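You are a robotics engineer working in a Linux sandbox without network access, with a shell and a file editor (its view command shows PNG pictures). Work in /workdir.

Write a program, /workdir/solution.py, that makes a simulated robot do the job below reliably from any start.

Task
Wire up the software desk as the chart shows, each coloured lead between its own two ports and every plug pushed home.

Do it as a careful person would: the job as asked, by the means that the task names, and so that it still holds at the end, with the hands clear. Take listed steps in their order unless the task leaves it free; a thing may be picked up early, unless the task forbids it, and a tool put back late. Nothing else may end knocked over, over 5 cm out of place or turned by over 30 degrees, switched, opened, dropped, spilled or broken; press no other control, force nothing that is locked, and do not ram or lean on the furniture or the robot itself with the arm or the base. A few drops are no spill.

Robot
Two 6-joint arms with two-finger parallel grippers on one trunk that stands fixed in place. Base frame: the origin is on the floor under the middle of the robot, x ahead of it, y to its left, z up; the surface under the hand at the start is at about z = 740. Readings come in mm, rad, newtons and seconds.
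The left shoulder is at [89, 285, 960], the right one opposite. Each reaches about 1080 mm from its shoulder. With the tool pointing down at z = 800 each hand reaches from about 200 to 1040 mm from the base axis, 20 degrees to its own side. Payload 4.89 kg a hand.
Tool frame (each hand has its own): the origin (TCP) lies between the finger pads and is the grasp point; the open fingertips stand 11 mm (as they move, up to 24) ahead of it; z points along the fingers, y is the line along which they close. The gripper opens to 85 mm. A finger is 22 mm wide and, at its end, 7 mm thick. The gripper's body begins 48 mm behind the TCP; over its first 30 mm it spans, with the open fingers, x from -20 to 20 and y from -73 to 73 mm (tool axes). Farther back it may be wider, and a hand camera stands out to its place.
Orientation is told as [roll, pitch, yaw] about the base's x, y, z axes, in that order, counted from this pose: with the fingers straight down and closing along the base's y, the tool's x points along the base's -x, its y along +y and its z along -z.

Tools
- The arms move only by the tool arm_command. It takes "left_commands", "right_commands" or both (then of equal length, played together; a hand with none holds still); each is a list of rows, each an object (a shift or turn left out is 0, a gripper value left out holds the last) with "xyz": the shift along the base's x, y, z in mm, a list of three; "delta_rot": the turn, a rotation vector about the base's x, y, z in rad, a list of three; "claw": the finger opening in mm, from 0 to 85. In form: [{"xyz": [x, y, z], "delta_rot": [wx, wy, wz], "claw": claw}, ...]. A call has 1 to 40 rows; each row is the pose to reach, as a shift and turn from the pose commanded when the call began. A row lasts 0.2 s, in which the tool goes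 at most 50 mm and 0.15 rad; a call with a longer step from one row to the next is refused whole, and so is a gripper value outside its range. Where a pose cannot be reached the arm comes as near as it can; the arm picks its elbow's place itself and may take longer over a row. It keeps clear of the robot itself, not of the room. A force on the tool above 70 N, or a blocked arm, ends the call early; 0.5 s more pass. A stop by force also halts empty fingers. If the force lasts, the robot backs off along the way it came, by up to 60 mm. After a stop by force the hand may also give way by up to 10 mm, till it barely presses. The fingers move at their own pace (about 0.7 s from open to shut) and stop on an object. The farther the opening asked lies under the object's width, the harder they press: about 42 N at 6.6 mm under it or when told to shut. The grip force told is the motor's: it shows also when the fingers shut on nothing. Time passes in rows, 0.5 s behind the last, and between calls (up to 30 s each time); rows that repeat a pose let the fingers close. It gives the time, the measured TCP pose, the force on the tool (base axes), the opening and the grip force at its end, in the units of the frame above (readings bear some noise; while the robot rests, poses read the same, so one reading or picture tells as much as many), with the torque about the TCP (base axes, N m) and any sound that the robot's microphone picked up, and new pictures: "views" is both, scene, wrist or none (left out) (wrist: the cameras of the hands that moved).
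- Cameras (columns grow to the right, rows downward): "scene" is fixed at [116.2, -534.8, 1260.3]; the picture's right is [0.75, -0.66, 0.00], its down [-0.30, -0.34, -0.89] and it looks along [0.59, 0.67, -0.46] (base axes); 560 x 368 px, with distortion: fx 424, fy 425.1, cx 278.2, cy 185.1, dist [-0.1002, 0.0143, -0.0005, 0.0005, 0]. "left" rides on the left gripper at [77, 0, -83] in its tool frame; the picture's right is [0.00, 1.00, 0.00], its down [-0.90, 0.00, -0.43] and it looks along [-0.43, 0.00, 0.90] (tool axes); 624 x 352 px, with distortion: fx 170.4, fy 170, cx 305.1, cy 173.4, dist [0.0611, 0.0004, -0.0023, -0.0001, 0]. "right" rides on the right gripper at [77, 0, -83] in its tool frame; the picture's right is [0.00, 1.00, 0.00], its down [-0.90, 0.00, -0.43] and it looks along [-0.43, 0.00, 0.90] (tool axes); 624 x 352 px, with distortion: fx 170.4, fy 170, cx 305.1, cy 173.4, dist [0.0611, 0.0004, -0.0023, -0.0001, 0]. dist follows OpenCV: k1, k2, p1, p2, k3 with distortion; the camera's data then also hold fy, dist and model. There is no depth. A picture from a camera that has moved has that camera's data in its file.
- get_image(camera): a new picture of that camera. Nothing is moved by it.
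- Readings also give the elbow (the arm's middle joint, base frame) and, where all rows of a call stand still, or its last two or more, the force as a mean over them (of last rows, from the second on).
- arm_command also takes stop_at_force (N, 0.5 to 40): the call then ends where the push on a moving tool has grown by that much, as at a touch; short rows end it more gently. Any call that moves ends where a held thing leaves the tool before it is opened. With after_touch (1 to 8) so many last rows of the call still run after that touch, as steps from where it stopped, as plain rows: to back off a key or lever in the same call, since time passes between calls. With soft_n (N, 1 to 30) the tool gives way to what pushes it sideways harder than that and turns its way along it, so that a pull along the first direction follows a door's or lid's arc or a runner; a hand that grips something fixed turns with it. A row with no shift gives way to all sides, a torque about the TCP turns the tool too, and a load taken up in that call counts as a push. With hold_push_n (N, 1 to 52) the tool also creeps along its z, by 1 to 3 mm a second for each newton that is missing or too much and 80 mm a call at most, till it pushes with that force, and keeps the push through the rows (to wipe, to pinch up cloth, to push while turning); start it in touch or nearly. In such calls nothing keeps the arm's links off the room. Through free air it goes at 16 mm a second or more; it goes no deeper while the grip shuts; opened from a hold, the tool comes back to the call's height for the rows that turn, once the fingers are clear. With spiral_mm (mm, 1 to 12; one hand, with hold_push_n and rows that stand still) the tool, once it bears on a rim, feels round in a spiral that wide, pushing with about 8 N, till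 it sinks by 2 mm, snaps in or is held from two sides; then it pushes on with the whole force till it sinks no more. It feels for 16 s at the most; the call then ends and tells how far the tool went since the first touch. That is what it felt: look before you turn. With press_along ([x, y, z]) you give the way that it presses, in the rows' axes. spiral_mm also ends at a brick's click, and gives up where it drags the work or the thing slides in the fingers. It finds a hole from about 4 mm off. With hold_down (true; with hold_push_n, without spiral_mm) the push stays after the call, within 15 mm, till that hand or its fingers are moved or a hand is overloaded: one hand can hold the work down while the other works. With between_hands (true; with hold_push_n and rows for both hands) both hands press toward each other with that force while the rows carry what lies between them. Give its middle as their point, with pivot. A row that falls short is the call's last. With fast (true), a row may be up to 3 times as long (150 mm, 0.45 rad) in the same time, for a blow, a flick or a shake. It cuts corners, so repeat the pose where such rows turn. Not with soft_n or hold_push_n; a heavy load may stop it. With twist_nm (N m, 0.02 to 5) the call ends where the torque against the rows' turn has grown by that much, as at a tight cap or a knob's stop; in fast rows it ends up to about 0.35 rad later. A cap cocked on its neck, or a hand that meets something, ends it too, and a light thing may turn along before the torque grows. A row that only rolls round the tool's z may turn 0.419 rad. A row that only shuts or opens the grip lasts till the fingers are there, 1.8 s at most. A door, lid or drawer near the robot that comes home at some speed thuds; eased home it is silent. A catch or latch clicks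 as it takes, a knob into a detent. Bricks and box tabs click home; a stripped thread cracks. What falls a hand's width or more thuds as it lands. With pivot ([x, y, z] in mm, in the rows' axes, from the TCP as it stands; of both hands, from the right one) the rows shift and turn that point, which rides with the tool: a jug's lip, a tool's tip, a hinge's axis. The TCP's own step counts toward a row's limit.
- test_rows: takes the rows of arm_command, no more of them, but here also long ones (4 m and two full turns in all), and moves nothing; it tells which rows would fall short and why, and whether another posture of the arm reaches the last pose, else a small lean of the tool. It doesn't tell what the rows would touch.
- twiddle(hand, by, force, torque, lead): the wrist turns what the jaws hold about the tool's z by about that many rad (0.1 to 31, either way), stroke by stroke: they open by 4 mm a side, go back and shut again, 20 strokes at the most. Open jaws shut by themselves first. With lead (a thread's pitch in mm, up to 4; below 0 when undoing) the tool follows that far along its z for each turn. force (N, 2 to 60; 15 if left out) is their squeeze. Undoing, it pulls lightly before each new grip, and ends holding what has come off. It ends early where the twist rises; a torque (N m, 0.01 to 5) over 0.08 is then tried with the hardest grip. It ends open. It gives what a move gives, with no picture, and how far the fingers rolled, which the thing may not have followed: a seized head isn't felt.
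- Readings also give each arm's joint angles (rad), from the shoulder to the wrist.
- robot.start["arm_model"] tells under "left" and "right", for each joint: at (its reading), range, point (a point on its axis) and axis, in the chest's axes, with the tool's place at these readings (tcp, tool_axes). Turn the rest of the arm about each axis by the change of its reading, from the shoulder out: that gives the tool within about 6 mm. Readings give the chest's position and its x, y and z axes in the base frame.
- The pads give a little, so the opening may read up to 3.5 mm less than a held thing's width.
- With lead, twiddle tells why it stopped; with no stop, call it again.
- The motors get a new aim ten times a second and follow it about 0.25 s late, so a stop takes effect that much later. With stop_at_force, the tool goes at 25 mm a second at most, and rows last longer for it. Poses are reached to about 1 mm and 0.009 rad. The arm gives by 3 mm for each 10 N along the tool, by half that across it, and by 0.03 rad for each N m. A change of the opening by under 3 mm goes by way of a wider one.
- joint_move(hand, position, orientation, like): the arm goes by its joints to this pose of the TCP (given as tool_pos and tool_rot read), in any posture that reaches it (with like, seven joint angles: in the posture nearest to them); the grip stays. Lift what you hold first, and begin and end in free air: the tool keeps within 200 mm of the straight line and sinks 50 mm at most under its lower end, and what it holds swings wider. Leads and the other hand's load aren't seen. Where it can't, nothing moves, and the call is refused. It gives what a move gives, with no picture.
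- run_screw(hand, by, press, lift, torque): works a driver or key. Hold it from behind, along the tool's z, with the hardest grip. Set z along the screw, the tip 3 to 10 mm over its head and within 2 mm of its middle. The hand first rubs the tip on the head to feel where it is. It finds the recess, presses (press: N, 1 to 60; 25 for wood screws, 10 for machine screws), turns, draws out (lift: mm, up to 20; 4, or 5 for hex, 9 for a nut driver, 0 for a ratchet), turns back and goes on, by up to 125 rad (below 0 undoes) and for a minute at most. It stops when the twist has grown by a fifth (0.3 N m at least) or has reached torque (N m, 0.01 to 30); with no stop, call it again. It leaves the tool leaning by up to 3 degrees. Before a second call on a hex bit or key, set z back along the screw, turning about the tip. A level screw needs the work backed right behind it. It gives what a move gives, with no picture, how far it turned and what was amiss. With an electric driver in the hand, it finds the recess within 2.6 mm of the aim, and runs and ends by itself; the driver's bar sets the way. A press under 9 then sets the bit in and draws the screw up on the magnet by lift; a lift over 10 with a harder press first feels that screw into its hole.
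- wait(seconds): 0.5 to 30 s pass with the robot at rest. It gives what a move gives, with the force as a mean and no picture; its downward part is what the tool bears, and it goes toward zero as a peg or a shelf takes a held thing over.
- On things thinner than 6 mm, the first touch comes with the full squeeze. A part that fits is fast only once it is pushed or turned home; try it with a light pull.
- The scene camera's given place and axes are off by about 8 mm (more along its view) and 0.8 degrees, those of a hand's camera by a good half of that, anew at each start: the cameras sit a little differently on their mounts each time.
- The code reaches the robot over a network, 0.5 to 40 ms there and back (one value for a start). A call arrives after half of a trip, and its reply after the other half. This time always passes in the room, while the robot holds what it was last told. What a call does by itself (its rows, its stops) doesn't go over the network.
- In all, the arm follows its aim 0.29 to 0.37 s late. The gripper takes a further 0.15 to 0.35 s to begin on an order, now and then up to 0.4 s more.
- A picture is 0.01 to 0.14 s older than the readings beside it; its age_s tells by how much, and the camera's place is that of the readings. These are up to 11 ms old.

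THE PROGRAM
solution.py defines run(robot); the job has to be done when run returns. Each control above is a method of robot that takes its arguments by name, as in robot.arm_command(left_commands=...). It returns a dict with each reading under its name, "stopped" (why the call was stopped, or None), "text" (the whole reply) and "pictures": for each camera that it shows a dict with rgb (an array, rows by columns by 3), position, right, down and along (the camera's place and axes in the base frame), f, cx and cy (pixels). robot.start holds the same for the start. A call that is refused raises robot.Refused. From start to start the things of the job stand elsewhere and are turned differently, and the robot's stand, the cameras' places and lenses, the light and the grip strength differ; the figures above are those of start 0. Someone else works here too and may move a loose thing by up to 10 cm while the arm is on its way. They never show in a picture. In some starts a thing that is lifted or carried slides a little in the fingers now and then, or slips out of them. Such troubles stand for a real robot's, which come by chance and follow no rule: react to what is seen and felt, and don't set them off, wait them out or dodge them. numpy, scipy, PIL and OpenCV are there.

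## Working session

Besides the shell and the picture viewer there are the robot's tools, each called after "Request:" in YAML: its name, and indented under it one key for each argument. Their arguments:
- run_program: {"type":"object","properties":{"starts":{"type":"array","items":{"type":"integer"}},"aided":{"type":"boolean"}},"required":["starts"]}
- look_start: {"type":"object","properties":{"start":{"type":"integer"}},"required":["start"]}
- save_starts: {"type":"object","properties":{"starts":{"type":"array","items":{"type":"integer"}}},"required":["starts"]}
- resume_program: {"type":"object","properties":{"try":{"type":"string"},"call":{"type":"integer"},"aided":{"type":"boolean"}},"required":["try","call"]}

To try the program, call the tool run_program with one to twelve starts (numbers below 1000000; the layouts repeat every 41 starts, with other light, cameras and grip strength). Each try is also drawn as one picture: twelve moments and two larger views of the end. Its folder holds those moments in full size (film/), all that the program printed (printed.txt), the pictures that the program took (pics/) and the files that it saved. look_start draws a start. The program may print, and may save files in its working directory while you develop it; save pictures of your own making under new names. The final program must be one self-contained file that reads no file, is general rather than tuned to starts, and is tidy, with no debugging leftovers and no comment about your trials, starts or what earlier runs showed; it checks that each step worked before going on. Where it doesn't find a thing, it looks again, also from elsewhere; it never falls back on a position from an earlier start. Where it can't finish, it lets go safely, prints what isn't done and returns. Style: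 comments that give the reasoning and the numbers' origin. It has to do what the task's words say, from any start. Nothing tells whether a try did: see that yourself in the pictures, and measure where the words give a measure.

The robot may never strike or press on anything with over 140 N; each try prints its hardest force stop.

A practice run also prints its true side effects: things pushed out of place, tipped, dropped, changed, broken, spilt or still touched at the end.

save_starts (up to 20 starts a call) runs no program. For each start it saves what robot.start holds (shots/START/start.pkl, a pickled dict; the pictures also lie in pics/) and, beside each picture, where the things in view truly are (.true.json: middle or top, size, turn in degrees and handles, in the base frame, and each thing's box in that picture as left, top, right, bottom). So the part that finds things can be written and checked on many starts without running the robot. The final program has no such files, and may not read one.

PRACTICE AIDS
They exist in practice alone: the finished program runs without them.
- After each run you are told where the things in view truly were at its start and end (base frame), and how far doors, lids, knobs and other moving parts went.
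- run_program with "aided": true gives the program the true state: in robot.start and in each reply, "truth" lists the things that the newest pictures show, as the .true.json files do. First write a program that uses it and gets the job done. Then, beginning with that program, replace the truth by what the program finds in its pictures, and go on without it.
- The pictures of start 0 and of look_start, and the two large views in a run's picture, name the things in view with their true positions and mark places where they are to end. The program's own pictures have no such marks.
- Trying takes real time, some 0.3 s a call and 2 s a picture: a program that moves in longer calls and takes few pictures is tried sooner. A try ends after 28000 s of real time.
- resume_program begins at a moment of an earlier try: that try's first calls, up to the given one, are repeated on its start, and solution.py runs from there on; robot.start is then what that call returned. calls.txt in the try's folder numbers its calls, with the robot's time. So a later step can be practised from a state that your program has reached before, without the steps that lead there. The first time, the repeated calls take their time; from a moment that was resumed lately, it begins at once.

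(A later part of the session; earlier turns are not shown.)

```bash
cd /workdir && cat src/4_plan.py; cat src/5_robot.py
```

```text
# ---------------------------------------------------------------------------------------------------
# Choosing a grasp and an order. Costs share one scale: 1 is a nuisance, 10 a good chance of trouble.
# ---------------------------------------------------------------------------------------------------
IMPOSSIBLE = 100.0
FINGER = 7.0  # the thickness of a fingertip
PINCH_OPENING = CABLE + 7  # to come down astride a cable
LOW_GAP, HIGH_GAP = 0.5, CABLE + 0.4  # under the fingertips: just off the desk, or just over a cable on it
TOW_GAP = 7.0  # a towed cable passes over those on the desk, and falls gently from there
PARTING = 18.0  # the opening at which two plugs have rolled out from under the fingertips
WRIST = np.radians(150)  # the last joint turns by 175 degrees, and the arm's own swing takes up to 25 of them
ARM_BASE = {"left": np.array([60.0, 420.0]), "right": np.array([60.0, -420.0])}  # from the arm model


def beyond_gripper(points, pose, opening):
    """How far each point lies outside a box model of the gripper and its camera, and its tool x and y.

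    The widths are those of the robot's description, filled in from pictures of the fingers. The
    model only widens away from the fingertips, so it also holds for the way in along the fingers.
    """
    x, y, z = ((points - pose[0]) @ pose[1]).T
    half_y = np.interp(z, [-68, -27, -10, 13, 14, FINGERTIP], [65, *(opening / 2 + np.array([32, 16, 13, 8, FINGER]))])
    half_x = np.interp(z, [-80, -78, -16, -14, 13, 14], [38, 20, 20, 13.5, 13.5, PAD])
    half_x = np.where((x > 0) & (z < -60), 97, half_x)
    return np.max([abs(x) - half_x, abs(y) - half_y, z - FINGERTIP], axis=0), x, y


def overreach(side, place, tilt):
    """How far a place lies beyond easy reach. The arm is straight at 923 mm, and 4 mm later per degree of lean."""
    return np.linalg.norm(place[:2] - ARM_BASE[side]) - 900 - 4 * np.degrees(tilt)


def fingers_at(panel, spot, yaw, tilt, gap):
    """The tool pose whose pads are centred on spot, with their lower corner at gap above the desk."""
    axes = attitude(yaw, tilt)
    z = panel.desk_z + gap + FINGERTIP * np.cos(tilt) + PAD * np.sin(tilt)
    return spot - axes[:, 2] * (z - spot[2]) / np.cos(tilt), axes


def top_of(panel, plug):
    return plug.middle[2] + plug.height / 2 - panel.desk_z


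class Grasp:
    """A way to take a plug from above.

    back is the way from the body's front to the pads' middle. The fingers lean by tilt, and do so
    again at the port, more by the plug's dip, so that it is level there. They may come down turned by
    swivel against the plug, which they then turn into line as they shut. With a sweep they first come
    down shut, shifted by that much, and move in just over the plug, pushing a cable off it.
    """

    def __init__(self, back, tilt, gap, swivel, opening):
        self.back, self.tilt, self.gap, self.swivel, self.opening = back, tilt, gap, swivel, opening
        self.sweep, self.cost = None, IMPOSSIBLE

    def spot(self, plug):
        return plug.point(plug.length / 2 - self.back)

    def pose(self, panel, plug):
        return fingers_at(panel, self.spot(plug), plug.yaw + self.swivel, self.tilt, self.gap)

    def skimming_pose(self, panel, plug):
        highest = top_of(panel, plug) + plug.length / 2 * abs(np.sin(plug.dip))
        return fingers_at(panel, self.spot(plug), plug.yaw + self.swivel, 0.0, highest + 1)

    def home_pose(self, panel, plug, port, held_at):
        """The tool pose at which the plug is home in the port, if it was grasped with the TCP at held_at."""
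        along, _, up = (held_at - self.spot(plug)) @ plug.moved(0, self.swivel).axes
        place = panel.port(port) + (along - self.back) * panel.inward + up * UP
        return place, attitude(panel.yaw, self.tilt + plug.dip)


class Obstacles:
    """What the gripper must keep clear of: devices and plugs for certain, cables if it can."""

    def __init__(self, panel, seated, loose, cables):
        self.panel, self.seated, self.loose, self.cables = panel, set(seated), loose, cables
        faces = [panel.point(*np.ix_(np.linspace(left, right, 25), [0], np.linspace(0, top, 14))).reshape(-1, 3)
                 for left, right, top, _ in DEVICES]
        self.crossing = lru_cache(maxsize=None)(self.crossing)
        self.fixed = np.concatenate(faces + [seated_plug(panel, port).edges(behind=SLEEVE) for port in seated])

    def solids_near(self, place, port):
        """All but the plug for this port. Other loose plugs count a little smaller, as a nudge does them no harm."""
        solids = np.concatenate([self.fixed] + [plug.edges(margin=-1.5) for other, plug in self.loose.items()
                                                if other != port and plug.fit > LEAST_FIT])
        return solids[np.linalg.norm(solids[:, :2] - place[:2], axis=1) < 150]

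    def other_leads(self, colour):
        return np.concatenate([points for name, points in self.cables.items() if name != colour])

    def crossing(self, colour, other):
        """Whether two leads cross. They are then often interlocked, and the first to be moved drags the other."""
        return bool(np.any(distance_to(self.cables[colour], self.cables[other]) < 5))

    def cables_near(self, plug):
        """The cables and other plugs' metal tips round a plug, without itself and the start of its own cable."""
        along, across, up = plug.local(self.cables[plug.colour])
        own = (abs(across) < plug.width / 2 + 5) & (along < plug.length / 2 + plug.tip + 5) & (up < plug.height / 2 + 6)
        tips = [other.point(other.length / 2 + np.arange(other.tip)) for other in self.loose.values()
                if other is not plug and other.fit > LEAST_FIT]
        points = np.concatenate([self.cables[plug.colour][~own], self.other_leads(plug.colour)] + tips)
        return points[np.linalg.norm(points - plug.middle, axis=1) < 75]

    @staticmethod
    def solid_cost(solids, pose, opening):
        """Poses are reached to 1 mm or so, and 8 N from above knock a seated plug out."""
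        gap = beyond_gripper(solids, pose, opening)[0].min(initial=np.inf)
        return IMPOSSIBLE if gap < 2 else 3 * np.exp((2 - gap) / 3)

    def cable_cost(self, cables, pose, opening, gap, top):
        """The cost of the cables in the way when the fingers come down on something of height top.

        A point stands for about 1 mm of cable. Between the fingers it would be taken along. Under their
        tips it keeps them 3.5 mm off the desk, which is the worse the flatter the thing is. Against
        their sides it is just bent away, which matters only close behind a seated plug.
        """
        outside, x, y = beyond_gripper(cables, pose, opening)
        _, out, height = self.panel.local(cables)
        reached = 0.1 + 0.9 * ramp(height, gap - 1, gap + 2) if gap > CABLE else 1.0
        between = reached * ramp(abs(y) - opening / 2, 2, -1) * ramp(abs(x), PAD + 4, PAD)
        under = reached * ramp(abs(y) - opening / 2, FINGER + 2, FINGER - 1) * ramp(abs(x), PAD + 2, PAD - 1)
        brushed = ramp(outside, 3, 0) * (0.06 + 0.4 * ramp(out, 70, 50) * (height > 10))
        landing = np.interp(top, [CABLE, 6.5, 10], [12, 8, 3]) * (1 - np.exp(-under.sum() / 5))
        return 0.7 * between.sum() + landing + brushed.sum()


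def direct_grasp(obstacles, cables, port, side):
    """Of about a thousand ways to come straight down on a plug, the safest both there and at its port."""
    panel, plug = obstacles.panel, obstacles.loose[port]
    solids, port_solids = (obstacles.solids_near(place, port) for place in (plug.middle, panel.port(port)))
    top = top_of(panel, plug)
    best = Grasp(16.5, 0.0, LOW_GAP, 0.0, plug.width + 10)
    # One that points at the robot is taken with the hand the other way round, only to be turned.
    backward = abs(plug.yaw) > WRIST
    tilts = np.radians([0] if backward else [0, 5, 10, 15, 21])
    # Held above the cables, the fingers need a tall, square plug and no swivel, or they ride over it as they shut.
    gaps = (LOW_GAP, HIGH_GAP) if plug.height > HIGH_GAP + 3 and plug.width != plug.height else (LOW_GAP,)
    # At 16.5 mm the pads stay 5.5 mm short of the face when the plug is home.
    for gap, back, tilt in product(gaps, np.arange(16.5, plug.length + 1, 3.0), tilts):
        # The length over which the pads' leaning lower edge overlaps the body's side by 2 mm.
        overlapping = (top - 2 - gap) / max(np.tan(tilt), 1e-3)
        contact = min(back + PAD, plug.length) - max(back - PAD, back + PAD - overlapping)
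        grasp = Grasp(back, tilt, gap, 0.0, plug.width)
        place = grasp.pose(panel, plug)[0]
        home = grasp.home_pose(panel, plug, port, place)
        cost = (0.25 * (2 * PAD - contact) + (2 + 4 * ramp(plug.height, 10, 8)) * (gap > LOW_GAP)
                + obstacles.solid_cost(port_solids, home, plug.width) * (not plug.on_edge and not backward)
                + 0.4 * max(0, overreach(side, place, tilt), overreach(side, home[0], tilt))
                + 0.3 * max(0, np.degrees(tilt + plug.dip) - 25))
        if contact < 9 or cost >= best.cost:
            continue
        for swivel, play in product(np.radians([0, 10, -10, 20, -20] if gap == LOW_GAP else [0]), (10, 14, 6)):
            opening = KINDS[plug.kind][0] + play + 2 * PAD * np.tan(abs(swivel))
            grasp = Grasp(back, tilt, gap, swivel + np.pi * backward, opening)
            grasp.cost = cost + 0.2 * abs(np.degrees(swivel)) + {10: 0, 14: 0.3, 6: 1.5}[play]
            if grasp.cost < best.cost:
                pose = grasp.pose(panel, plug)
                grasp.cost += obstacles.solid_cost(solids, pose, opening)
                grasp.cost += obstacles.cable_cost(cables, pose, opening, gap, top)
                best = min(best, grasp, key=lambda g: g.cost)
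    return best


def sweeping_grasp(obstacles, cables, port, side):
    """A grasp that first pushes aside the cable that lies over the plug, or None if there is no such."""
    panel, plug = obstacles.panel, obstacles.loose[port]
    top = top_of(panel, plug)
    along, across, _ = plug.local(cables)
    height = panel.local(cables)[2]
    near = (abs(along + 4) < plug.length / 2 + 8) & (abs(across) < plug.width / 2 + 10)
    covering = cables[near & (height > top - 1), :2]
    if len(covering) < 4:
        return None
    # Where that cable slopes down beside the plug it is drawn along as well.
    swept = near & (height > CABLE + 1)
    grasp = direct_grasp(obstacles, cables[~swept], port, side)
    course = np.linalg.svd(covering - covering.mean(0))[2][0]
    place, axes = grasp.skimming_pose(panel, plug)
    solids, high = obstacles.solids_near(place, port), cables[height > top - 2]
    entries = []
    for way, turn in product((12, 17, 22, 28, 35, 43), np.radians(np.arange(0, 360, 22.5))):
        outward = heading(plug.yaw + turn)
        glancing = abs(outward[:2] @ course)
        if glancing < 0.75:
            poses = [(place + part * way * outward, axes) for part in (1, 0.5, 0)]
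            landing = np.sum(ramp(beyond_gripper(high, poses[0], 0)[0], 4, 1))
            # Pushed toward the rear the cable is best out of the way: it then can't hang on the tip.
            cost = (0.08 * way + 4 * glancing - np.cos(turn) + landing
                    + max(obstacles.solid_cost(solids, pose, 0) for pose in poses))
            entries.append((cost, way * outward))
    cost, grasp.sweep = min(entries, key=lambda entry: entry[0])
    grasp.cost += 5 + cost
    return grasp


def best_grasp(obstacles, port, side):
    cables = obstacles.cables_near(obstacles.loose[port])
    direct = direct_grasp(obstacles, cables, port, side)
    sweeping = sweeping_grasp(obstacles, cables, port, side) if direct.cost > 6 else None
    return sweeping if sweeping and sweeping.cost < direct.cost else direct


def way_from_under(obstacles, plug, grasp):
    """How far a grasped plug must be drawn back before it can rise without taking anything along on its front."""
    pushed_forward = grasp.sweep is not None and grasp.sweep @ plug.ahead < -3
    cleared = grasp.sweep is not None and not pushed_forward
    along, across, up = plug.local(np.concatenate([obstacles.fixed] + [obstacles.cables_near(plug)] * (not cleared)))
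    pads, end = plug.length / 2 - grasp.back + PAD, plug.length / 2 + plug.tip
    over = (abs(across) < plug.width / 2 + 2) & (up > 2) & (along > pads - 2 * PAD * pushed_forward) & (along < end + 2)
    return end + 5 - max(pads, along[over].min()) if over.sum() > 2 else 0.0


def expected_cable(panel, ends):
    """The course of a lead between two (u, out): two legs of 152 mm that meet in a bend of 22 mm radius."""
    left, right = sorted(ends)
    middle, half = (left[0] + right[0]) / 2, (right[0] - left[0]) / 2
    bend = (left[1] + right[1]) / 2 + np.sqrt(max(152 ** 2 - (half - 22) ** 2, 0))
    corners = np.array([left, (middle - 22, bend), (middle, bend + 25), (middle + 22, bend), right])
    u, out = (np.interp(np.linspace(0, 4, 100), range(5), values) for values in corners.T)
    return panel.point(u, out, 15)


def closing_in(obstacles, end, plug):
    """How far the plug for the port end moves sideways toward this plug when it is seated."""
    start, u = (obstacles.panel.local(each.middle)[0] for each in (obstacles.loose[end], plug))
    return (PORT_U[end] - start) * np.sign(u - start)


def under_ports(u, out, ports):
    """How surely (0 to 1) plugs in these ports keep the gripper from a plug at this place.

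    A seated plug stands out by 42 mm with its sleeve, at a height where the gripper is 2 x 27 mm wide.
    """
    return ramp(abs(u - PORT_U[list(ports)]).min(initial=np.inf), 42, 30) * ramp(out, 68, 48)


def burial(obstacles, end, plug):
    """How surely seating the plug for the port end leaves this one under a seated plug.

    Leads are stiff: the other end comes along toward the devices by up to half the way, unless the
    two are drawn apart, and the plugs of a crossed lead by about a quarter.
    """
    u, out, _ = obstacles.panel.local(plug.middle)
    drawn_in = max(obstacles.panel.local(obstacles.loose[end].middle)[1] - 16, 0)
    if COLOUR_AT[end] == plug.colour:
        share = 0.1 + 0.45 * ramp(closing_in(obstacles, end, plug), -130, 0)
    else:
        share = 0.25 * obstacles.crossing(COLOUR_AT[end], plug.colour)
    return under_ports(u, out - share * drawn_in, obstacles.seated | {end} if share else {end})


def hindrance(obstacles, colour, newly_seated, plug):
    """What the lead of this colour is expected to cost a loose plug, once newly_seated of its ends are in."""
    panel, loose = obstacles.panel, obstacles.loose
    out = panel.local(plug.middle)[1]
    cost = sum(14 * burial(obstacles, end, plug) for end in newly_seated)  # it has to be moved away first
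    if colour == plug.colour:
        for end in newly_seated:
            # One end moved toward the other shoves it along; moved away, it only swings it.
            toward = closing_in(obstacles, end, plug)
            cost += 10 * ramp(toward, -20, 40) + 2 * ramp(out, 70, 40) * ramp(-toward, 0, 100)
        return cost
    plugged = [end for end in CHART[colour] if end in newly_seated or end in obstacles.seated]
    if newly_seated:
        ends = [(PORT_U[end], 40.0) if end in plugged or end not in loose
                else panel.local(loose[end].point(-25))[:2] for end in CHART[colour]]
        points, doubt = expected_cable(panel, ends), 4 + 0.08 * out  # friction leaves the bend 20 mm off or so
    else:
        points, doubt = obstacles.cables[colour], 0.0
    miss = distance_to(plug.point([-8, 0, 8]), points).min() - plug.width / 2
    spread = np.hypot(6, doubt)
    cost += (14 if plugged else 4) * (6 / spread) ** 0.7 * np.exp(-0.5 * (max(miss, 0) / spread) ** 2)
    # A lead that is taken from under another hooks round it, and its other end is thrown about.
    own = obstacles.cables[plug.colour]
    near = own[np.linalg.norm(own - plug.middle, axis=1) < 140]
    cost += 4 * bool(plugged) * ramp(distance_to(near, points).min(initial=np.inf), 20, 5)
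    if obstacles.crossing(colour, plug.colour):  # dragged along, two loose plugs are often pushed together
        travel = sum(np.linalg.norm(panel.port(end) - loose[end].middle) for end in newly_seated)
        cost += travel * (0.03 if all(end in loose for end in CHART[plug.colour]) else 0.01)
    return cost


def next_port(obstacles, costs_now):
    """The port to begin with in the order that lets the leads hinder each other least."""
    loose, hinders = frozenset(obstacles.loose), lru_cache(maxsize=None)(partial(hindrance, obstacles))

    def beginning_with(port, waiting):
        done, plug = loose - waiting, obstacles.loose[port]
        cost = sum(hinders(colour, done.intersection(CHART[colour]), plug) for colour in CHART)
        return cost + cheapest(waiting - {port})

    @lru_cache(maxsize=None)
    def cheapest(waiting):
        return min((beginning_with(port, waiting) for port in waiting), default=0.0)

    return min(costs_now, key=lambda port: costs_now[port] + beginning_with(port, loose))


def crowding(obstacles, port, plug):
    """The cost of leaving the plug for port at this place. It wants 25 mm of bare desk round it, off the ports."""
    u, out, _ = obstacles.panel.local(plug.middle)
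    if not (DESK_U[0] + 10 < u < DESK_U[1] - 10 and out < DESK_OUT - 30):
        return IMPOSSIBLE
    others = np.concatenate([obstacles.other_leads(plug.colour), obstacles.solids_near(plug.middle, port)])
    room = distance_to(plug.point([-10, 0, 15]), others).min()
    places = plug.middle, obstacles.panel.port(port)
    too_far = min(max(overreach(side, place, 0) for place in places) for side in SIDES)
    return (10 * ramp(room - plug.width / 2, 25, 3) + 30 * ramp(out, 85, 45) + 10 * ramp(out, 200, DESK_OUT - 30)
            + 10 * ramp(too_far, 30, 150) + 10 * ramp(abs(plug.yaw), WRIST - 0.5, WRIST))


def free_place(obstacles, port, plug, next_in=None):
    """A place close by where a held plug can be laid down in the open, also once the port next_in has its plug."""
    turn = 0.0
    if abs(plug.yaw) > WRIST:  # a quarter turn, the way that straightens its cable
        trail = follow_cable(plug, obstacles.cables[plug.colour], 200)
        turn = np.copysign(np.pi / 2, trail[-1][1] - plug.yaw)
    other, = set(CHART[plug.colour]) - {port}
    other_end = obstacles.loose[other].middle if other in obstacles.loose else obstacles.panel.port(other)

    def cost(place):
        apart = (place.middle - other_end) @ obstacles.panel.along * np.sign(port - other)  # below 0: a crossed lead
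        later = 0.0 if next_in is None else hindrance(obstacles, COLOUR_AT[next_in], {next_in}, place)
        return (crowding(obstacles, port, place) + later + 20 * ramp(apart, 45, 0)
                + 0.06 * np.linalg.norm(place.middle - plug.middle))

    ways = product((0, 25, 50, 75, 100), np.radians(np.arange(0, 360, 30)))
    return min((plug.moved(way * heading(yaw), turn) for way, yaw in ways), key=cost)


def folded(yaw):
    """Of a heading and its opposite, the one toward the devices. It keeps the hand's camera away from them."""
    return (yaw + np.pi / 2) % np.pi - np.pi / 2


def pinches(obstacles, port, side, tried):
    """The places to pinch the cable of a loose plug, best first, as (cost, spot, heading, way to the plug)."""
    panel, plug = obstacles.panel, obstacles.loose[port]
    own, others = obstacles.cables[plug.colour], obstacles.other_leads(plug.colour)
    found, length, last = [], 0.0, plug.middle
    for spot, yaw in follow_cable(plug, own, 135):  # farther along, the rest of the lead leaves no room to tow
        length, last = length + np.linalg.norm(spot - last), spot
        pose = fingers_at(panel, spot, folded(yaw), 0.0, LOW_GAP)
        strand = (abs((own - spot) @ heading(yaw + np.pi / 2)) < 5.5) & (own[:, 2] < spot[2] + 10)
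        cables = np.concatenate([own[~strand], others])
        cost = (obstacles.solid_cost(obstacles.solids_near(spot, port), pose, PINCH_OPENING)
                + obstacles.cable_cost(cables, pose, PINCH_OPENING, LOW_GAP, CABLE)
                + 0.4 * max(0, overreach(side, spot, 0)) + 0.02 * length
                + sum(8 * ramp(np.linalg.norm(spot - place), 25, 10) for place in tried))
        if length > plug.length / 2 + SLEEVE + PAD:
            found.append((cost, spot, yaw, length))
    return sorted(found, key=lambda pinch: pinch[0])


def best_tow(obstacles, port, side, tried):
    """Where to pinch the cable of an awkward plug, and where to draw it so that the plug comes into the open.

    Returns the cost and the tool poses of both. The plug trails after the fingers on its length of cable.
    """
    panel, plug = obstacles.panel, obstacles.loose[port]
    others = obstacles.other_leads(plug.colour)
    anchors = [panel.port(end) for end in CHART[plug.colour] if end in obstacles.seated]
    best = IMPOSSIBLE, None, None
    for pinch_cost, spot, yaw, length in pinches(obstacles, port, side, tried)[:8]:
        for way, turn in product((35, 55, 80, 105), np.radians(np.arange(-112.5, 113, 22.5))):
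            goal = spot - way * heading(yaw + turn)
            towed_yaw = np.arctan2(*(plug.middle - goal)[1::-1])
            reach = min(np.linalg.norm(plug.middle - spot), np.linalg.norm(plug.middle - goal))
            towed = Plug(plug.colour, plug.kind, goal + reach * heading(towed_yaw), towed_yaw)
            taut = any(length + np.linalg.norm(goal - anchor) > LEAD - 50 for anchor in anchors)
            u, out, _ = panel.local(goal)
            on_desk = DESK_U[0] < u < DESK_U[1] and out < DESK_OUT - 50
            if taut or not on_desk or np.linalg.norm(towed.middle - plug.middle) < 20:
                continue
            # Ploughing through a lead that arches over the desk draws it tight against the fingers.
            ploughed = (distance_to(others, np.linspace(spot, goal, 8)[2:]) < PAD) & (panel.local(others)[2] > TOW_GAP)
            cost = (pinch_cost + 0.02 * way + 0.6 * crowding(obstacles, port, towed)
                    + 0.4 * max(0, overreach(side, goal, 0)) + min(8, 0.1 * ploughed.sum()))
            if not anchors:  # the rest of the lead is pushed ahead, and shall not go over the desk's edge
                cost += 2 + 6 * ramp(out, 170, DESK_OUT - 50)
            if cost < best[0]:
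                goal_yaw = np.clip(folded(yaw) + folded(towed_yaw - yaw), -WRIST, WRIST)
                pose = fingers_at(panel, goal, goal_yaw, 0.0, TOW_GAP)
                cost += obstacles.solid_cost(obstacles.solids_near(goal, port), pose, 2 * PINCH_OPENING)
                pinch = fingers_at(panel, spot, folded(yaw), 0.0, LOW_GAP)
                best = min(best, (cost, pinch, pose), key=lambda tow: tow[0])
    return best


def best_parting(obstacles, port, tried):
    """Where to set the shut fingertips to part a plug from another that lies along it: the cost and the pose."""
    panel, plug = obstacles.panel, obstacles.loose[port]
    best = IMPOSSIBLE, None
    for other, behind in product(obstacles.loose.values(), (0, 6, 12)):
        along, across, _ = plug.local(other.middle)
        crack = abs(across) - (plug.width + other.width) / 2
        if other is plug or other.fit < LEAST_FIT or abs(along) > plug.length or crack > FINGER + 3:
            continue
        spot = plug.point(along / 2 - behind, np.sign(across) * (plug.width + crack) / 2)
        pose = fingers_at(panel, spot, folded(plug.yaw + folded(other.yaw - plug.yaw) / 2), 0.0, LOW_GAP)
        cost = (0.1 * behind + obstacles.solid_cost(obstacles.fixed, pose, PARTING)
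                + obstacles.cable_cost(obstacles.other_leads(plug.colour), pose, 0, plug.height, plug.height)
                + sum(3 * (np.linalg.norm(spot - place) < 15) for place in tried))
        best = min(best, (cost, pose), key=lambda parting: parting[0])
    return best


# ---------------------------------------------------------------------------------------------------
# Moving the hands. A pose is a pair: the TCP's place and the tool's axes.
# ---------------------------------------------------------------------------------------------------
GENTLE = 5.0  # ends a guarded move: ten times the force's noise, and less than pulls a plug out
PUSH = 20.0  # a plug takes about 10 N to go home


def turn_between(start, end):
    return Rotation.from_matrix(end @ start.T).as_rotvec()


def turned(axes, turn):
    return Rotation.from_rotvec(turn).as_matrix() @ axes


def shifted(pose, shift):
    return pose[0] + shift, pose[1]


def swung(pose, pivot, turn):
    return pivot + turned(pose[0] - pivot, turn), turned(pose[1], turn)


def withdrawn(pose, way):
    """The pose drawn back along the fingers."""
    return shifted(pose, -way * pose[1][:, 2])


class Hand:
    """One hand's readings and its aim: the pose last commanded, from which a call's rows count."""

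    def __init__(self, side, reply):
        self.side = side
        self.read(reply)
        self.aim = self.pose

    def read(self, reply):
        self.pose = tool_pose(reply, self.side)
        self.place, self.width = self.pose[0], reply[self.side + "_width"]
        self.force = np.array(reply[self.side + "_wrist_force"], float)

    def holds(self, plug):
        """Whether the shut fingers are still on the plug's body; its sleeve is 3 mm or more thinner."""
        return self.width > plug.width - 2

    def path(self, poses, step):
        """The way through the poses, cut into rows well inside the limits of 50 mm and 0.15 rad."""
        path = [self.aim]
        for goal, goal_axes in poses:
            place, axes = path[-1]
            turn = turn_between(axes, goal_axes)
            count = int(np.ceil(max(np.linalg.norm(goal - place) / step, np.linalg.norm(turn) / 0.12, 1)))
            path += [(place + k / count * (goal - place), turned(axes, k / count * turn)) for k in range(1, count + 1)]
        return path[1:]

    def row(self, pose):
        return {"xyz": (pose[0] - self.aim[0]).tolist(), "delta_rot": turn_between(self.aim[1], pose[1]).tolist()}

    def aim_at(self, goal, trust):
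        """Take goal as the aim, moved toward the measured pose by the share trust."""
        place, axes = goal
        self.aim = place + trust * (self.place - place), turned(axes, trust * turn_between(axes, self.pose[1]))


class Robot:
    """Moves by absolute poses, and keeps what the microphone picks up."""

    def __init__(self, robot):
        self.robot, self.reply, self.heard = robot, robot.start, []
        self.hands = {side: Hand(side, robot.start) for side in SIDES}

    def command(self, **arguments):
        self.reply = self.robot.arm_command(**arguments)
        for line in re.findall(r"heard:(.*)", self.reply["text"]):
            self.heard += re.findall(r"snap|pop", line)
        for hand in self.hands.values():
            hand.read(self.reply)

    def move(self, ways, claw=None, step=40.0, trust=0.4, **options):
        """Take each hand of ways ({hand: poses}) through its poses. True if all of them got there.

        claw is an opening for the first hand. The commanded pose is never told, so in free air the
        aim is drawn toward the readings by the share trust, which keeps it from drifting.
        """
        paths = {hand: hand.path(poses, step) for hand, poses in ways.items()}
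        count = max(map(len, paths.values())) + 1  # one row at rest, for the arm's lag
        for first in range(0, count, 40):
            parts = {hand: [path[min(k, len(path) - 1)] for k in range(first, min(first + 40, count))]
                     for hand, path in paths.items()}
            rows = {hand.side + "_commands": [hand.row(pose) for pose in part] for hand, part in parts.items()}
            if claw is not None:
                next(iter(rows.values()))[0]["claw"] = float(claw)
            self.command(**rows, **options)
            short = any(np.linalg.norm(hand.place - part[-1][0]) > 10 for hand, part in parts.items())
            failed = short or bool(self.reply["stopped"])
            for hand, part in parts.items():
                hand.aim_at(part[-1], 1.0 if failed else trust)
            if failed:
                return False
        return True

    def settle(self, hand, pose, free_along, within):
        """Correct the 1 or 2 mm that friction in the joints leaves, except along the way that comes next."""
        for _ in range(3):
            error = pose[0] - hand.place
            if np.linalg.norm(error - (error @ free_along) * free_along) < within:
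                break
            hand.aim = hand.place, hand.aim[1]
            self.move({hand: [pose]}, trust=0.0, stop_at_force=GENTLE)

    def grip(self, hand, opening):
        self.command(**{hand.side + "_commands": [{"claw": float(min(opening, 85))}, {}, {}]})

    def push(self, hand, direction, spiral):
        """Press along direction, feeling round for the hole. True if a plug was heard to snap home."""
        before = len(self.heard)
        self.command(**{hand.side + "_commands": [{}] * 3}, hold_push_n=PUSH, spiral_mm=spiral,
                     press_along=direction.tolist())
        hand.aim = hand.pose
        return self.heard[before:][-1:] == ["snap"]
```

```bash
cd /workdir && sed -n 165,222p src/6_job.py; cat src/3_leads.py
```

```text
        self.robot.grip(hand, 0)
        return True

    def leave(self, hand):
        """Open the fingers and draw them out along their length, then up to travel height.

        Near the ports they open just enough. In the open they make room for a plug's length, or its
        springy cable may wedge it across between them.
        """
        self.robot.grip(hand, hand.width + 8 + 18 * ramp(self.panel.local(hand.place)[1], 65, 90))
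        clear = withdrawn(hand.aim, 45)
        upright = attitude(np.arctan2(-clear[1][0, 1], clear[1][1, 1]), 0.0)
        poses = [clear, (np.append(clear[0][:2], max(clear[0][2], self.panel.desk_z + TRAVEL_HEIGHT)), upright)]
        for _ in range(4):
            if self.robot.move({hand: poses}, step=15, stop_at_force=GENTLE):
                return
            # A taut cable clings to a finger. It drops off once the hand goes a little the way it pulls.
            pull = np.append(hand.force[:2], 0)
            give = 20 * pull / max(np.linalg.norm(pull), 2.0)
            self.robot.move({hand: [shifted(hand.pose, give)]}, step=5, stop_at_force=GENTLE)
            poses = [(np.append(hand.place[:2], poses[-1][0][2]), upright)]

    def carry(self, hand, poses, force=GENTLE):
        """Move with a held plug, stopping if its lead catches. True if it got there still in the fingers."""
        width = hand.width
        return self.robot.move({hand: poses}, stop_at_force=force) and hand.width > 0.65 * width

    # ----- the steps of the work -----

    def pick(self, hand, port, plug, grasp):
        """Grasp a loose plug. Returns it as last seen, and what went wrong or None."""
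        panel = self.panel
        view = self.approach(hand, grasp.pose(panel, plug), grasp.opening)
        if view is None:
            return plug, "the hand did not get over it"
        seen = resting(panel, refit([view], plug))
        moved = np.linalg.norm((seen.middle - plug.middle)[:2]) > 5
        # The hand's own shadow can hide a plug, so one that is found there a second time is trusted.
        if (seen.fit < 0.25 or moved and seen.fit > SURE_FIT) and not self.misses[port]:
            return plug, "it no longer lay where it was seen"
        plug = seen if seen.fit > plug.fit - 0.05 and not moved else plug
        pose = grasp.pose(panel, plug)
        in_place = self.come_down(hand, pose) if grasp.sweep is None else self.sweep(hand, plug, grasp)
        if not (in_place and self.take(hand, pose, plug.width, top_of(panel, plug) - grasp.gap - 2)):
            return plug, "something was in the fingers' way"
        # The pads read a plug's width to 0.4 mm, and a cable caught beside it adds 2 mm or more. Where no
        # cable is near, a square body may read up to its diagonal, as its lead's twist can roll it.
        excess = 0.42 * plug.width if plug.width == plug.height and grasp.cost < 5 else 1.2
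        if -1.2 < hand.width - plug.width < excess:
            return plug, None
        if abs(hand.width - plug.height) < 1.2:  # the pictures were wrong about the side it lies on
            middle = plug.middle + (plug.width - plug.height) / 2 * UP
            return Plug(plug.colour, plug.kind, middle, plug.yaw, not plug.on_edge, plug.dip), None
        return plug, f"the fingers closed on {hand.width} mm"

    def connect(self, hand, obstacles, port, grasp, next_in=None):
        """Take a loose plug and push it home in its port. Returns what went wrong, or None.

# ---------------------------------------------------------------------------------------------------
# Seeing plugs and cables
# ---------------------------------------------------------------------------------------------------
SURE_FIT, LEAST_FIT = 0.8, 0.55  # a plug in full view fits its outline to 0.9; bare cable to under 0.5


class DeskView(View):
    """A view of the desk, with a map (0 to 1) of each lead's colour and of where the view can be used."""

    def __init__(self, reply, side, panel, mount):
        super().__init__(reply, side)
        self.sight = rays = self.mount(mount).rays()
        down = np.minimum(rays[..., 2], -1e-3)
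        u, out, _ = panel.local(self.place + rays * ((panel.desk_z - self.place[2]) / down)[..., None])
        # The devices and the gripper share colours with the leads, and very slanted rays show little.
        usable = (out > 1) & (abs(rays @ panel.along) < -1.2 * down)
        usable[FINGER_ROW:] = False
        self.usable = usable.astype(np.float32)
        self.wood = usable & (u > DESK_U[0]) & (u < DESK_U[1]) & (out < DESK_OUT)

        # Dividing by the wood's own colour takes out the light and the camera's cast.
        image = cv2.GaussianBlur(self.rgb.astype(np.float32), (0, 0), 0.6)
        image /= np.median(image[self.wood if self.wood.any() else usable], axis=0)
        r, g, b = np.moveaxis(image, -1, 0)
        # The local brightness, so that the arm's soft shadow counts neither as black nor against white.
        shade = cv2.medianBlur(np.uint8(np.clip(image.max(-1) * 128, 0, 255)), 41)
        shade = np.clip(shade / np.float32(128), 0.6, 1.3)
        # Each ramp runs from just above what wood gives to what the middle of a cable gives.
        maps = {"red": ramp((r - np.maximum(g, b)) / (r + 0.1), 0.08, 0.5),
                "green": ramp((g - np.maximum(r, b)) / (g + 0.1), 0.04, 0.34),
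                "blue": ramp((b - r) / (b + 0.1), 0.2, 0.6),
                "yellow": np.minimum(ramp((np.minimum(r, g) - b) / (g + 0.1), 0.08, 0.5),
                                     ramp(r / (g + 0.01), 0.5, 0.9))}
        # Against wood any grey is bluish (0.25 on the blue map), so only strong colours rule out black or
        # white. That also tells the grey gloss on a black plug from a shadow, which keeps the wood's hue.
        coloured = np.max(list(maps.values()), axis=0)
        lightness = np.max([r, g, 0.7 * b], axis=0) / shade - 0.13 * ramp((b - r) / (b + 0.01), 0.1, 0.25)
        maps["black"] = ramp(lightness, 0.64, 0.38) * ramp(coloured, 0.65, 0.3)
        # White is brighter and bluer than wood; so is the blurred rim of a blue lead.
        rim = np.ones((3, 3), np.uint8)
        maps["white"] = (np.minimum(ramp(b / shade, 1.0, 1.3), ramp(b - r, 0, 0.16))
                         * ramp(cv2.dilate(maps["blue"], rim), 0.8, 0.25))
        self.maps = {colour: m.astype(np.float32) for colour, m in maps.items()}
        # Where another lead shows, this one may lie hidden under it: such pixels carry no weight.
        self.weights = {}
        for colour, own in self.maps.items():
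            others = cv2.dilate(np.max([m for name, m in self.maps.items() if name != colour], axis=0), rim)
            self.weights[colour] = self.usable * np.maximum(own, ramp(others, 0.8, 0.1))
        self.weights["black"][(u > GROOVE_U[0]) & (u < GROOVE_U[1])] = 0

    def blank(self, plug):
        """Take a seated plug out of its colour's map, so that it isn't mistaken for the lead's other end."""
        outline = cv2.convexHull(np.int32(self.project(plug.edges(behind=SLEEVE / 2, margin=1.5)).round()))
        for images in (self.maps, self.weights):
            cv2.fillConvexPoly(images[plug.colour], outline, 0)

    def pixel_size(self, points):
        return np.linalg.norm(points - self.place, axis=-1) / self.picture["f"]


def sample_all(views, points, colour):
    """The colour's map and its weight at a grid of points, each stacked over the views."""
    return np.array([view.sample(points, [view.maps[colour], view.weights[colour]]) for view in views]).swapaxes(0, 1)


class Plug:
    """A plug, told by the middle of its body, the heading of its tip and how far that dips. It may lie on its edge."""

    def __init__(self, colour, kind, middle, yaw, on_edge=False, dip=0.0):
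        self.colour, self.kind, self.on_edge, self.dip, self.fit = colour, kind, on_edge, dip, 0.0
        self.middle, self.yaw = np.array(middle, float), (yaw + np.pi) % (2 * np.pi) - np.pi
        self.ahead, self.left = heading(yaw), heading(yaw + np.pi / 2)
        self.axes = np.array([np.cos(dip) * self.ahead - np.sin(dip) * UP, self.left,
                              np.sin(dip) * self.ahead + np.cos(dip) * UP]).T
        self.width, self.height, self.length, self.tip = KINDS[kind]
        if on_edge:
            self.width, self.height = self.height, self.width

    def moved(self, shift, turn=0.0, dip=0.0):
        return Plug(self.colour, self.kind, self.middle + shift, self.yaw + turn, self.on_edge, self.dip + dip)

    def point(self, along, across=0.0, up=0.0):
        return self.middle + np.stack(np.broadcast_arrays(along, across, up), -1) @ self.axes.T

    def local(self, points):
        return tuple(np.moveaxis((points - self.middle) @ self.axes, -1, 0))

    def lowest(self):
        """The height of what it rests on: an end of the body, or the tip of 3.6 mm."""
        slope, half = np.sin(self.dip), self.length / 2
        return self.middle[2] - max(half * abs(slope) + self.height / 2, (half + self.tip) * slope + 3.6 / 2)

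    def edges(self, behind=0.0, margin=0.0):
        """Points along the four long edges of the body, carried on for behind and grown by margin."""
        sides = np.array([-0.5, 0.5])
        return self.point(*np.ix_(np.linspace(self.length / 2 + margin, -self.length / 2 - behind - margin, 8),
                                  sides * (self.width + 2 * margin), sides * self.height)).reshape(-1, 3)


def seated_plug(panel, port):
    """The plug as it stands when it is home: the front of its body against the face."""
    kind = CHART[COLOUR_AT[port]][port]
    return Plug(COLOUR_AT[port], kind, panel.point(PORT_U[port], KINDS[kind][2] / 2, PORT_HEIGHT), panel.yaw)


class Silhouettes:
    """What the three sharpest views show of one colour round a point, to fit a plug's outline to."""

    def __init__(self, views, colour, around):
        x, y = np.meshgrid(*[np.arange(-42, 42.1, 1.25)] * 2)
        points = around + np.dstack([x, y, 0 * x])
        views = [view for view in views if view.sample(points, [view.usable])[0].mean() > 0.25] or views
        columns = []
        for view in sorted(views, key=lambda view: view.pixel_size(around))[:3]:
            seen, weight = view.sample(points, [view.maps[colour], view.weights[colour]])
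            slope = (points - view.place) / (around[2] - view.place[2])
            blur = np.full(x.shape, max(1.0, 1.3 * view.pixel_size(around)))
            columns.append(np.dstack([points, slope, seen, weight, blur]).reshape(-1, 9))
        self.samples = np.concatenate(columns)  # a row for each line of sight
        self.dip_spread = 0.3 if len(columns) > 1 else 0.01  # one view cannot tell a dip

    @staticmethod
    def outside(samples, plug):
        """How far each line of sight passes outside body, sleeve and cable, and how far behind the body."""
        start, slope = (samples[:, :3] - plug.middle) @ plug.axes, samples[:, 3:6] @ plug.axes
        slope /= slope[:, 2:]
        x, y, _ = (start - start[:, 2:] * slope).T
        # The body is cut at three heights, a little inside its blurred edges.
        body = np.min([np.maximum(abs(x + dz * slope[:, 0]) - plug.length / 2,
                                  abs(y + dz * slope[:, 1]) - plug.width / 2 + 0.5)
                       for dz in (1 - plug.height / 2, 0, plug.height / 2 - 1)], axis=0)
        behind = -x - plug.length / 2
        radius = np.interp(behind, [0, SLEEVE, SLEEVE + 1], [3.0, 2.5, CABLE / 2]) * np.hypot(1, slope[:, 1])
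        return np.minimum(body, np.maximum(abs(y) - radius, -behind)), behind

    def near(self, plug, beside=None):
        """The samples on the plug and in a margin round it, as far back as its cable is surely straight.

        The margin is widest ahead, where a lead must end: that tells a plug from two cables side by side.
        What the plug beside explains carries no weight.
        """
        outside, behind = self.outside(self.samples, plug)
        samples = self.samples[(outside < np.where(behind < -plug.length, 14, 6)) & (behind < SLEEVE + 8)]
        if beside:
            samples[:, 7] *= 1 - self.drawn(samples, beside)
        return samples

    def drawn(self, samples, plug):
        return ramp(self.outside(samples, plug)[0] / samples[:, 8], 1, -1)

    def score(self, plug, beside=None):
        """Nearly 1 for a perfect match; what is hidden or out of view is no evidence and costs a little."""
        samples = self.near(plug, beside)
        drawn, seen, weight = self.drawn(samples, plug), samples[:, 6], samples[:, 7]
        area, shown = np.sum(drawn ** 2) + 1, np.sum(weight * drawn ** 2)
        doubt = 0.03 * area
        return 1 - (np.sum(weight * (drawn - seen) ** 2) + doubt) / (shown + doubt) - 0.15 * (1 - shown / area)

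    def fit(self, start, beside=None):
        """The best plug near the plug start, whose height and dip are held lightly."""
        plug = start
        for _ in range(2):
            samples = self.near(plug, beside)

            def misses(change):
                trial = plug.moved(change[:3], *change[3:])
                priors = 0.7 * (trial.lowest() - start.lowest()), (trial.dip - start.dip) / self.dip_spread
                return np.append(samples[:, 7] * (self.drawn(samples, trial) - samples[:, 6]), priors)

            fit = least_squares(misses, np.zeros(5), x_scale=[1, 1, 1, 0.1, 0.1], max_nfev=15, xtol=1e-3, ftol=1e-3)
            plug = plug.moved(fit.x[:3], *fit.x[3:])
        plug.fit = self.score(plug, beside)
        return plug

    def fit_either_way(self, start, beside=None):
        """The same with the tip at either end. Plugs seldom point at the robot, so that has to fit better by 0.1."""
        return max((self.fit(start.moved(0, turn), beside) for turn in (0, np.pi)),
                   key=lambda plug: plug.fit + 0.05 * np.cos(plug.yaw))

    def fit_pair(self, one, other):
        """Two plugs close together make one blob: set them side by side on it and fit each beside the other."""
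        starts = [[plug.moved(way * (plug.width / 2 + 1) * heading(yaw + np.pi / 2), yaw - plug.yaw)
                   for plug, way in ((one, side), (other, -side))]
                  for yaw, side in product(np.radians(np.arange(0, 360, 15)), (1, -1)[:1 + (one.kind != other.kind)])]
        pairs = []
        for a, b in sorted(starts, key=lambda pair: -self.score(*pair) - self.score(*pair[::-1]))[:4]:
            for _ in range(2):
                a = self.fit(a, b)
                b = self.fit(b, a)
            pairs.append([a, b])
        return max(pairs, key=lambda pair: min(plug.fit for plug in pair))


def refit(views, plug):
    """The plug as these views show it, starting from where it is believed to be."""
    return Silhouettes(views, plug.colour, plug.middle).fit(plug)


def resting(panel, plug):
    """The plug without the noise in its lift off the desk (2 mm) and in its dip (4 degrees)."""
    rested = plug.moved(0, 0, -plug.dip * ramp(abs(plug.dip), 0.1, 0.06))
    lift = rested.lowest() - panel.desk_z
    rested = rested.moved(-lift * UP * (lift < 2))
    rested.fit = plug.fit
    return rested


def plug_candidates(views, panel, colour, kinds):
    """Fit the kinds wherever the colour lies thicker on the desk than a cable, but is no mat."""
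    u, out = np.meshgrid(np.arange(DESK_U[0] - 60, DESK_U[1] + 60, 1.5), np.arange(4, DESK_OUT, 1.5))
    points = panel.point(u, out, 5)
    foreign = ramp(np.maximum(DESK_U[0] - u, u - DESK_U[1]), 5, 20)  # on a neighbouring desk: less likely ours
    seen, weight = sample_all(views, points, colour)
    mean = (seen * weight).sum(0) / (weight.sum(0) + 0.1)
    # Blurred by 6 mm, a cable leaves 0.27 and the slimmest plug 0.5.
    thick = cv2.GaussianBlur(mean, (0, 0), 4.0) * (cv2.blur(mean, (33, 33)) < 0.45)
    peaks = np.argwhere((thick == ndimage.maximum_filter(thick, 13)) & (thick > 0.31))
    candidates = []
    for peak in sorted(map(tuple, peaks), key=lambda peak: foreign[peak] - thick[peak])[:7]:
        silhouettes, lying, fits = Silhouettes(views, colour, points[peak]), {}, []
        for kind in sorted(set(kinds)):
            width, height = KINDS[kind][:2]
            flat = Plug(colour, kind, panel.point(u[peak], out[peak], height / 2), 0.0)
            lying[kind] = max((flat.moved(0, yaw) for yaw in np.radians(np.arange(0, 360, 15))), key=silhouettes.score)
            fits.append(silhouettes.fit_either_way(lying[kind]))
            if width != height and fits[-1].fit < 0.9:
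                middle = np.append(fits[-1].middle[:2], panel.desk_z + width / 2)
                fits.append(silhouettes.fit(Plug(colour, kind, middle, fits[-1].yaw, on_edge=True)))
                fits[-1].fit -= 0.04  # plugs seldom come to lie so
        best = max(plug.fit for plug in fits)
        fits = [plug for plug in fits if plug.fit > best - 0.06]  # the rest is clearly the wrong kind
        if len(kinds) == 2 and best < LEAST_FIT + 0.1 and thick[peak] > 0.55 and not foreign[peak]:
            fits += silhouettes.fit_pair(lying[kinds[0]], lying[kinds[1]])
        for plug in fits:
            plug.fit -= 0.2 * foreign[peak]
        candidates += fits
    return candidates


def one_lead(a, b):
    """Whether two plugs can be the ends of one lead: not in the same place, nor farther apart than it is long."""
    along, across, up = a.local(b.middle)
    same = abs(along) < a.length / 2 and abs(across) < (a.width + b.width) / 2 - 2.5 and abs(up) < 15
    return not same and np.hypot(along, across) < LEAD


def crossed(left, right):
    """Whether the left plug's cable comes from the right of the other's, seen along the way the plugs point."""
    return (left.point(-40) - right.point(-40)) @ (left.left + right.left) < 0


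def likeliest_ends(panel, colour, ports, candidates):
    """The candidates that best serve as the plugs for these open ports of one lead, as {port: plug}."""
    seated = [seated_plug(panel, port) for port in CHART[colour] if port not in ports]
    best, best_fit = {}, 0.0
    for choice in permutations(candidates + [None] * len(ports), len(ports)):
        found = {port: plug for port, plug in zip(ports, choice) if plug}
        plugs = list(found.values())
        if any(plug.kind != CHART[colour][port] for port, plug in found.items()):
            continue
        if len(plugs + seated) == 2 and not one_lead(*plugs, *seated):
            continue
        # Of two like plugs the left one goes to the left port, so that the lead isn't crossed.
        if len(plugs) == 2 and plugs[0].kind == plugs[1].kind and crossed(*plugs):
            continue
        fit = sum(plug.fit ** 4 for plug in plugs)  # so that one sure plug outweighs two doubtful ones
        if fit > best_fit:
            best, best_fit = found, fit
    return best


def find_loose_plugs(views, panel, colour, ports):
    """The plugs for these open ports of one lead, as {port: plug}. One with no trace is left out."""
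    candidates = [plug for plug in plug_candidates(views, panel, colour, [CHART[colour][port] for port in ports])
                  if plug.fit > 0.1 and panel.local(plug.middle)[1] < DESK_OUT]
    found = likeliest_ends(panel, colour, ports, candidates)
    pair = list(found.values())
    if len(pair) == 2 and np.linalg.norm(pair[0].middle - pair[1].middle) < 40:
        # Each lies in the margin that the other's outline wants bare, and may have turned its fit round.
        for k in (0, 1):
            pair[k] = Silhouettes(views, colour, pair[k].middle).fit_either_way(pair[k], pair[1 - k])
        found = likeliest_ends(panel, colour, ports, candidates + pair)
    return {port: resting(panel, plug) for port, plug in found.items()}


def long_pieces(points):
    """The points that hang together over more than a plug's length, which glints and dark edges don't."""
    if not len(points):
        return points
    piece = connected_components(cdist(points[:, :2], points[:, :2]) < 9)[1]  # 9 mm bridge a crossing
    extent = np.array([np.linalg.norm(np.ptp(points[piece == k, :2], axis=0)) for k in range(piece.max() + 1)])
    return points[(extent[piece] > 50) | (np.bincount(piece)[piece] > 40)]


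def find_cables(views, panel):
    """For each colour the points of its lead, one for each 2 x 2 mm of desk that it lies on or arches over.

    A pixel of a lead is put at the height along its line of sight at which the other views agree best.
    Each part of the desk is taken from the nearest view.
    """
    heights = np.arange(CABLE / 2, PORT_HEIGHT + 6, 2.0)
    cables = {}
    for colour in CHART:
        cells = {}
        for view in views:
            rays = view.sight[(view.maps[colour] > 0.45) & view.wood]
            if not len(rays):
                continue
            points = view.place + rays[:, None] * ((panel.desk_z + heights - view.place[2]) / rays[:, 2:])[..., None]
            seen, weight = sample_all([other for other in views if other is not view] or views, points, colour)
            agreed = ((seen * weight).sum(0) + 0.1) / (weight.sum(0) + 0.3) - 0.004 * heights  # in doubt, low
            points = points[np.arange(len(points)), agreed.argmax(1)][agreed.max(1) > 0.25]
            nearest = np.min([np.where(other.shows(points), other.pixel_size(points), np.inf) for other in views], 0)
            for point in points[view.pixel_size(points) < 1.03 * nearest]:
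                cells[tuple(point[:2] // 2)] = point
        points = np.reshape(list(cells.values()), (-1, 3))
        cables[colour] = long_pieces(points) if colour in ("black", "white") else points
    return cables


def follow_cable(plug, points, length=LEAD, step=6.0):
    """Places along the plug's cable and the heading toward the plug at each, from the end of the sleeve on."""
    place, yaw, unseen = plug.point(-plug.length / 2 - SLEEVE), plug.yaw, 0
    trail = [(place, yaw)]
    for _ in range(int(length / step)):
        q = points - place
        back, aside = -q @ heading(yaw), q @ heading(yaw + np.pi / 2)
        # The cable goes on within a cone of about 27 degrees, and at much the same height.
        ahead = (back > step / 2) & (back < 2.5 * step) & (abs(aside) < 3 + 0.5 * back)
        ahead &= abs(q[:, 2]) < 10 + 2 * unseen
        unseen = 0 if ahead.sum() > 2 else unseen + 1
        if unseen > 5:  # it may be hidden or blurred over a plug's length
            break
        if not unseen:
            yaw -= np.arctan2(aside[ahead].mean(), back[ahead].mean())
            place = place + 0.5 * np.median(q[ahead, 2]) * UP
        place = place - step * heading(yaw)
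        if not unseen:
            trail.append((place, yaw))
    return trail


def mend_cables(cables, plugs):
    """Follow the leads from their plugs, to fill their gaps and to tell them from shadows and glints."""
    mended = {}
    for colour, points in cables.items():
        ends = [plug for plug in plugs if plug.colour == colour]
        trails = [[place for place, _ in follow_cable(end, points)] for end in ends]
        course = np.concatenate([np.zeros((0, 3))] + [np.linspace(a, b, int(np.linalg.norm(b - a)))
                                                      for trail in trails for a, b in zip(trail, trail[1:])])
        if colour in ("black", "white"):  # off its course, what runs along another lead is that one's shadow or gloss
            others = np.concatenate([theirs for name, theirs in cables.items() if name != colour])
            own = np.concatenate([course] + [end.edges() for end in ends])
            points = points[(distance_to(points, own) < 7) | (distance_to(points, others) > 9)]
        gaps = course[distance_to(course, points) > 4]
        mended[colour] = np.concatenate([points, gaps[np.unique(gaps // 1.5, axis=0, return_index=True)[1]]])
    return mended


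def hidden_plug(port, other_end, cables):
    """A stand-in for a plug that can't be seen: where its cable, followed from the other end, goes out of sight."""
    colour = COLOUR_AT[port]
    trail = follow_cable(other_end, cables[colour])
    if len(trail) < 15:
        return None
    place, yaw = trail[-1]
    return Plug(colour, CHART[colour][port], place - 25 * heading(yaw), yaw + np.pi)
```

```bash
cd /workdir && cat endfit.py; cat endviews.py; sed -n 1,12p runs/027_start33/calls.txt | cut -c1-250; ls runs/027_start33/pics | wc -l; ls runs/027_start33/pics | tail -5
```

```text
"""Refit the seated plugs in a final-build run's own pictures (calibrating from its first pictures)."""
import sys, glob, json, os, numpy as np
from PIL import Image
import solution as S
from scipy.spatial.transform import Rotation
def reply(run, n):
    r = {'pictures': {}}
    for side in S.SIDES:
        f = f'runs/{run}/pics/{n:03d}_{side}'
        if not os.path.exists(f + '.png'): continue
        p = json.load(open(f + '.json')); p['rgb'] = np.array(Image.open(f + '.png').convert('RGB'))
        r['pictures'][side] = p
        r[side + '_tool_rot'] = [0, 0, 0]
        r[side + '_tool_pos'] = np.array(p['position']) - S.FINGERS_DOWN @ S.CAMERA_AT
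    return r
def load(run):
    ns = sorted(int(os.path.basename(f)[:3]) for f in glob.glob(f'runs/{run}/pics/*_right.png') if os.path.exists(f.replace('right', 'left')))
    ns = [n for n in ns if n > 0]
    views = [S.View(reply(run, n), s) for n in ns[:5] for s in S.SIDES]
    panel, _ = max(map(S.find_panel, views[:2]), key=lambda f: f[1])
    panel, mounts, _, _ = S.calibrate(views[:2], panel, dict.fromkeys(S.SIDES, np.zeros(6)), (14,))
    panel, mounts, c, m = S.calibrate(views, panel, mounts, (14, 6, 3))
    return ns, panel, mounts
def fits(run, group, panel, mounts, ports):
    views = [S.DeskView(reply(run, n), s, panel, mounts[s]) for n in group for s in S.SIDES]
    out = []
    for port in ports:
        home = S.seated_plug(panel, port); p = S.refit(views, home)
        out.append('%d: fit %.2f %s yaw %.1f dip %.1f' % (port, p.fit, np.round(home.local(p.middle), 1), np.degrees(p.yaw - home.yaw), np.degrees(p.dip)))
    return ' | '.join(out)
def one(run):
    ns, panel, mounts = load(run)
    t = run + ' ' + fits(run, ns[-4:-1], panel, mounts, (9, 11))
    if os.environ.get('ALL'):
        for k in range(1, 7): t += '\n   ' + str(ns[-4 - 3 * k:-1 - 3 * k]) + fits(run, ns[-4 - 3 * k:-1 - 3 * k], panel, mounts, (9, 11))
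    return t
if __name__ == '__main__':
    from multiprocessing import Pool
    for t in Pool(4).imap(one, sys.argv[1:]): print(t)
import sys, glob, json, os, numpy as np, cv2
from PIL import Image, ImageDraw
runs = sys.argv[1:]
tiles = []
for run in runs:
    fs = sorted(glob.glob(f'runs/{run}/pics/*_right.png'), key=lambda f: int(os.path.basename(f).split('_')[0]))
    row = []
    for f, box in ((fs[-2], (260, 148, 410, 198)), (fs[-4], (170, 190, 320, 240))):
        im = Image.open(f).convert('RGB').crop(box).resize((750, 250), Image.LANCZOS)
        row.append(np.array(im))
    im = Image.fromarray(row[0]); ImageDraw.Draw(im).text((3, 3), run, fill=(255, 0, 0))
    tiles.append(np.array(im))
if len(tiles) % 2: tiles.append(tiles[0] * 0)
Image.fromarray(np.vstack([np.hstack(tiles[i:i + 2]) for i in range(0, len(tiles), 2)])).save('v/a.png')
1 2.5 s arm_command
2 11.3 s arm_command
3 13.2 s arm_command
4 16.1 s arm_command
5 18.4 s arm_command
6 24.3 s arm_command
7 26.4 s arm_command
8 28.4 s arm_command
9 55.2 s arm_command
10 56.9 s arm_command
11 59.6 s arm_command
12 61.6 s arm_command
1050
997_left.png
997_right.json
997_right.png
999_right.json
999_right.png
```

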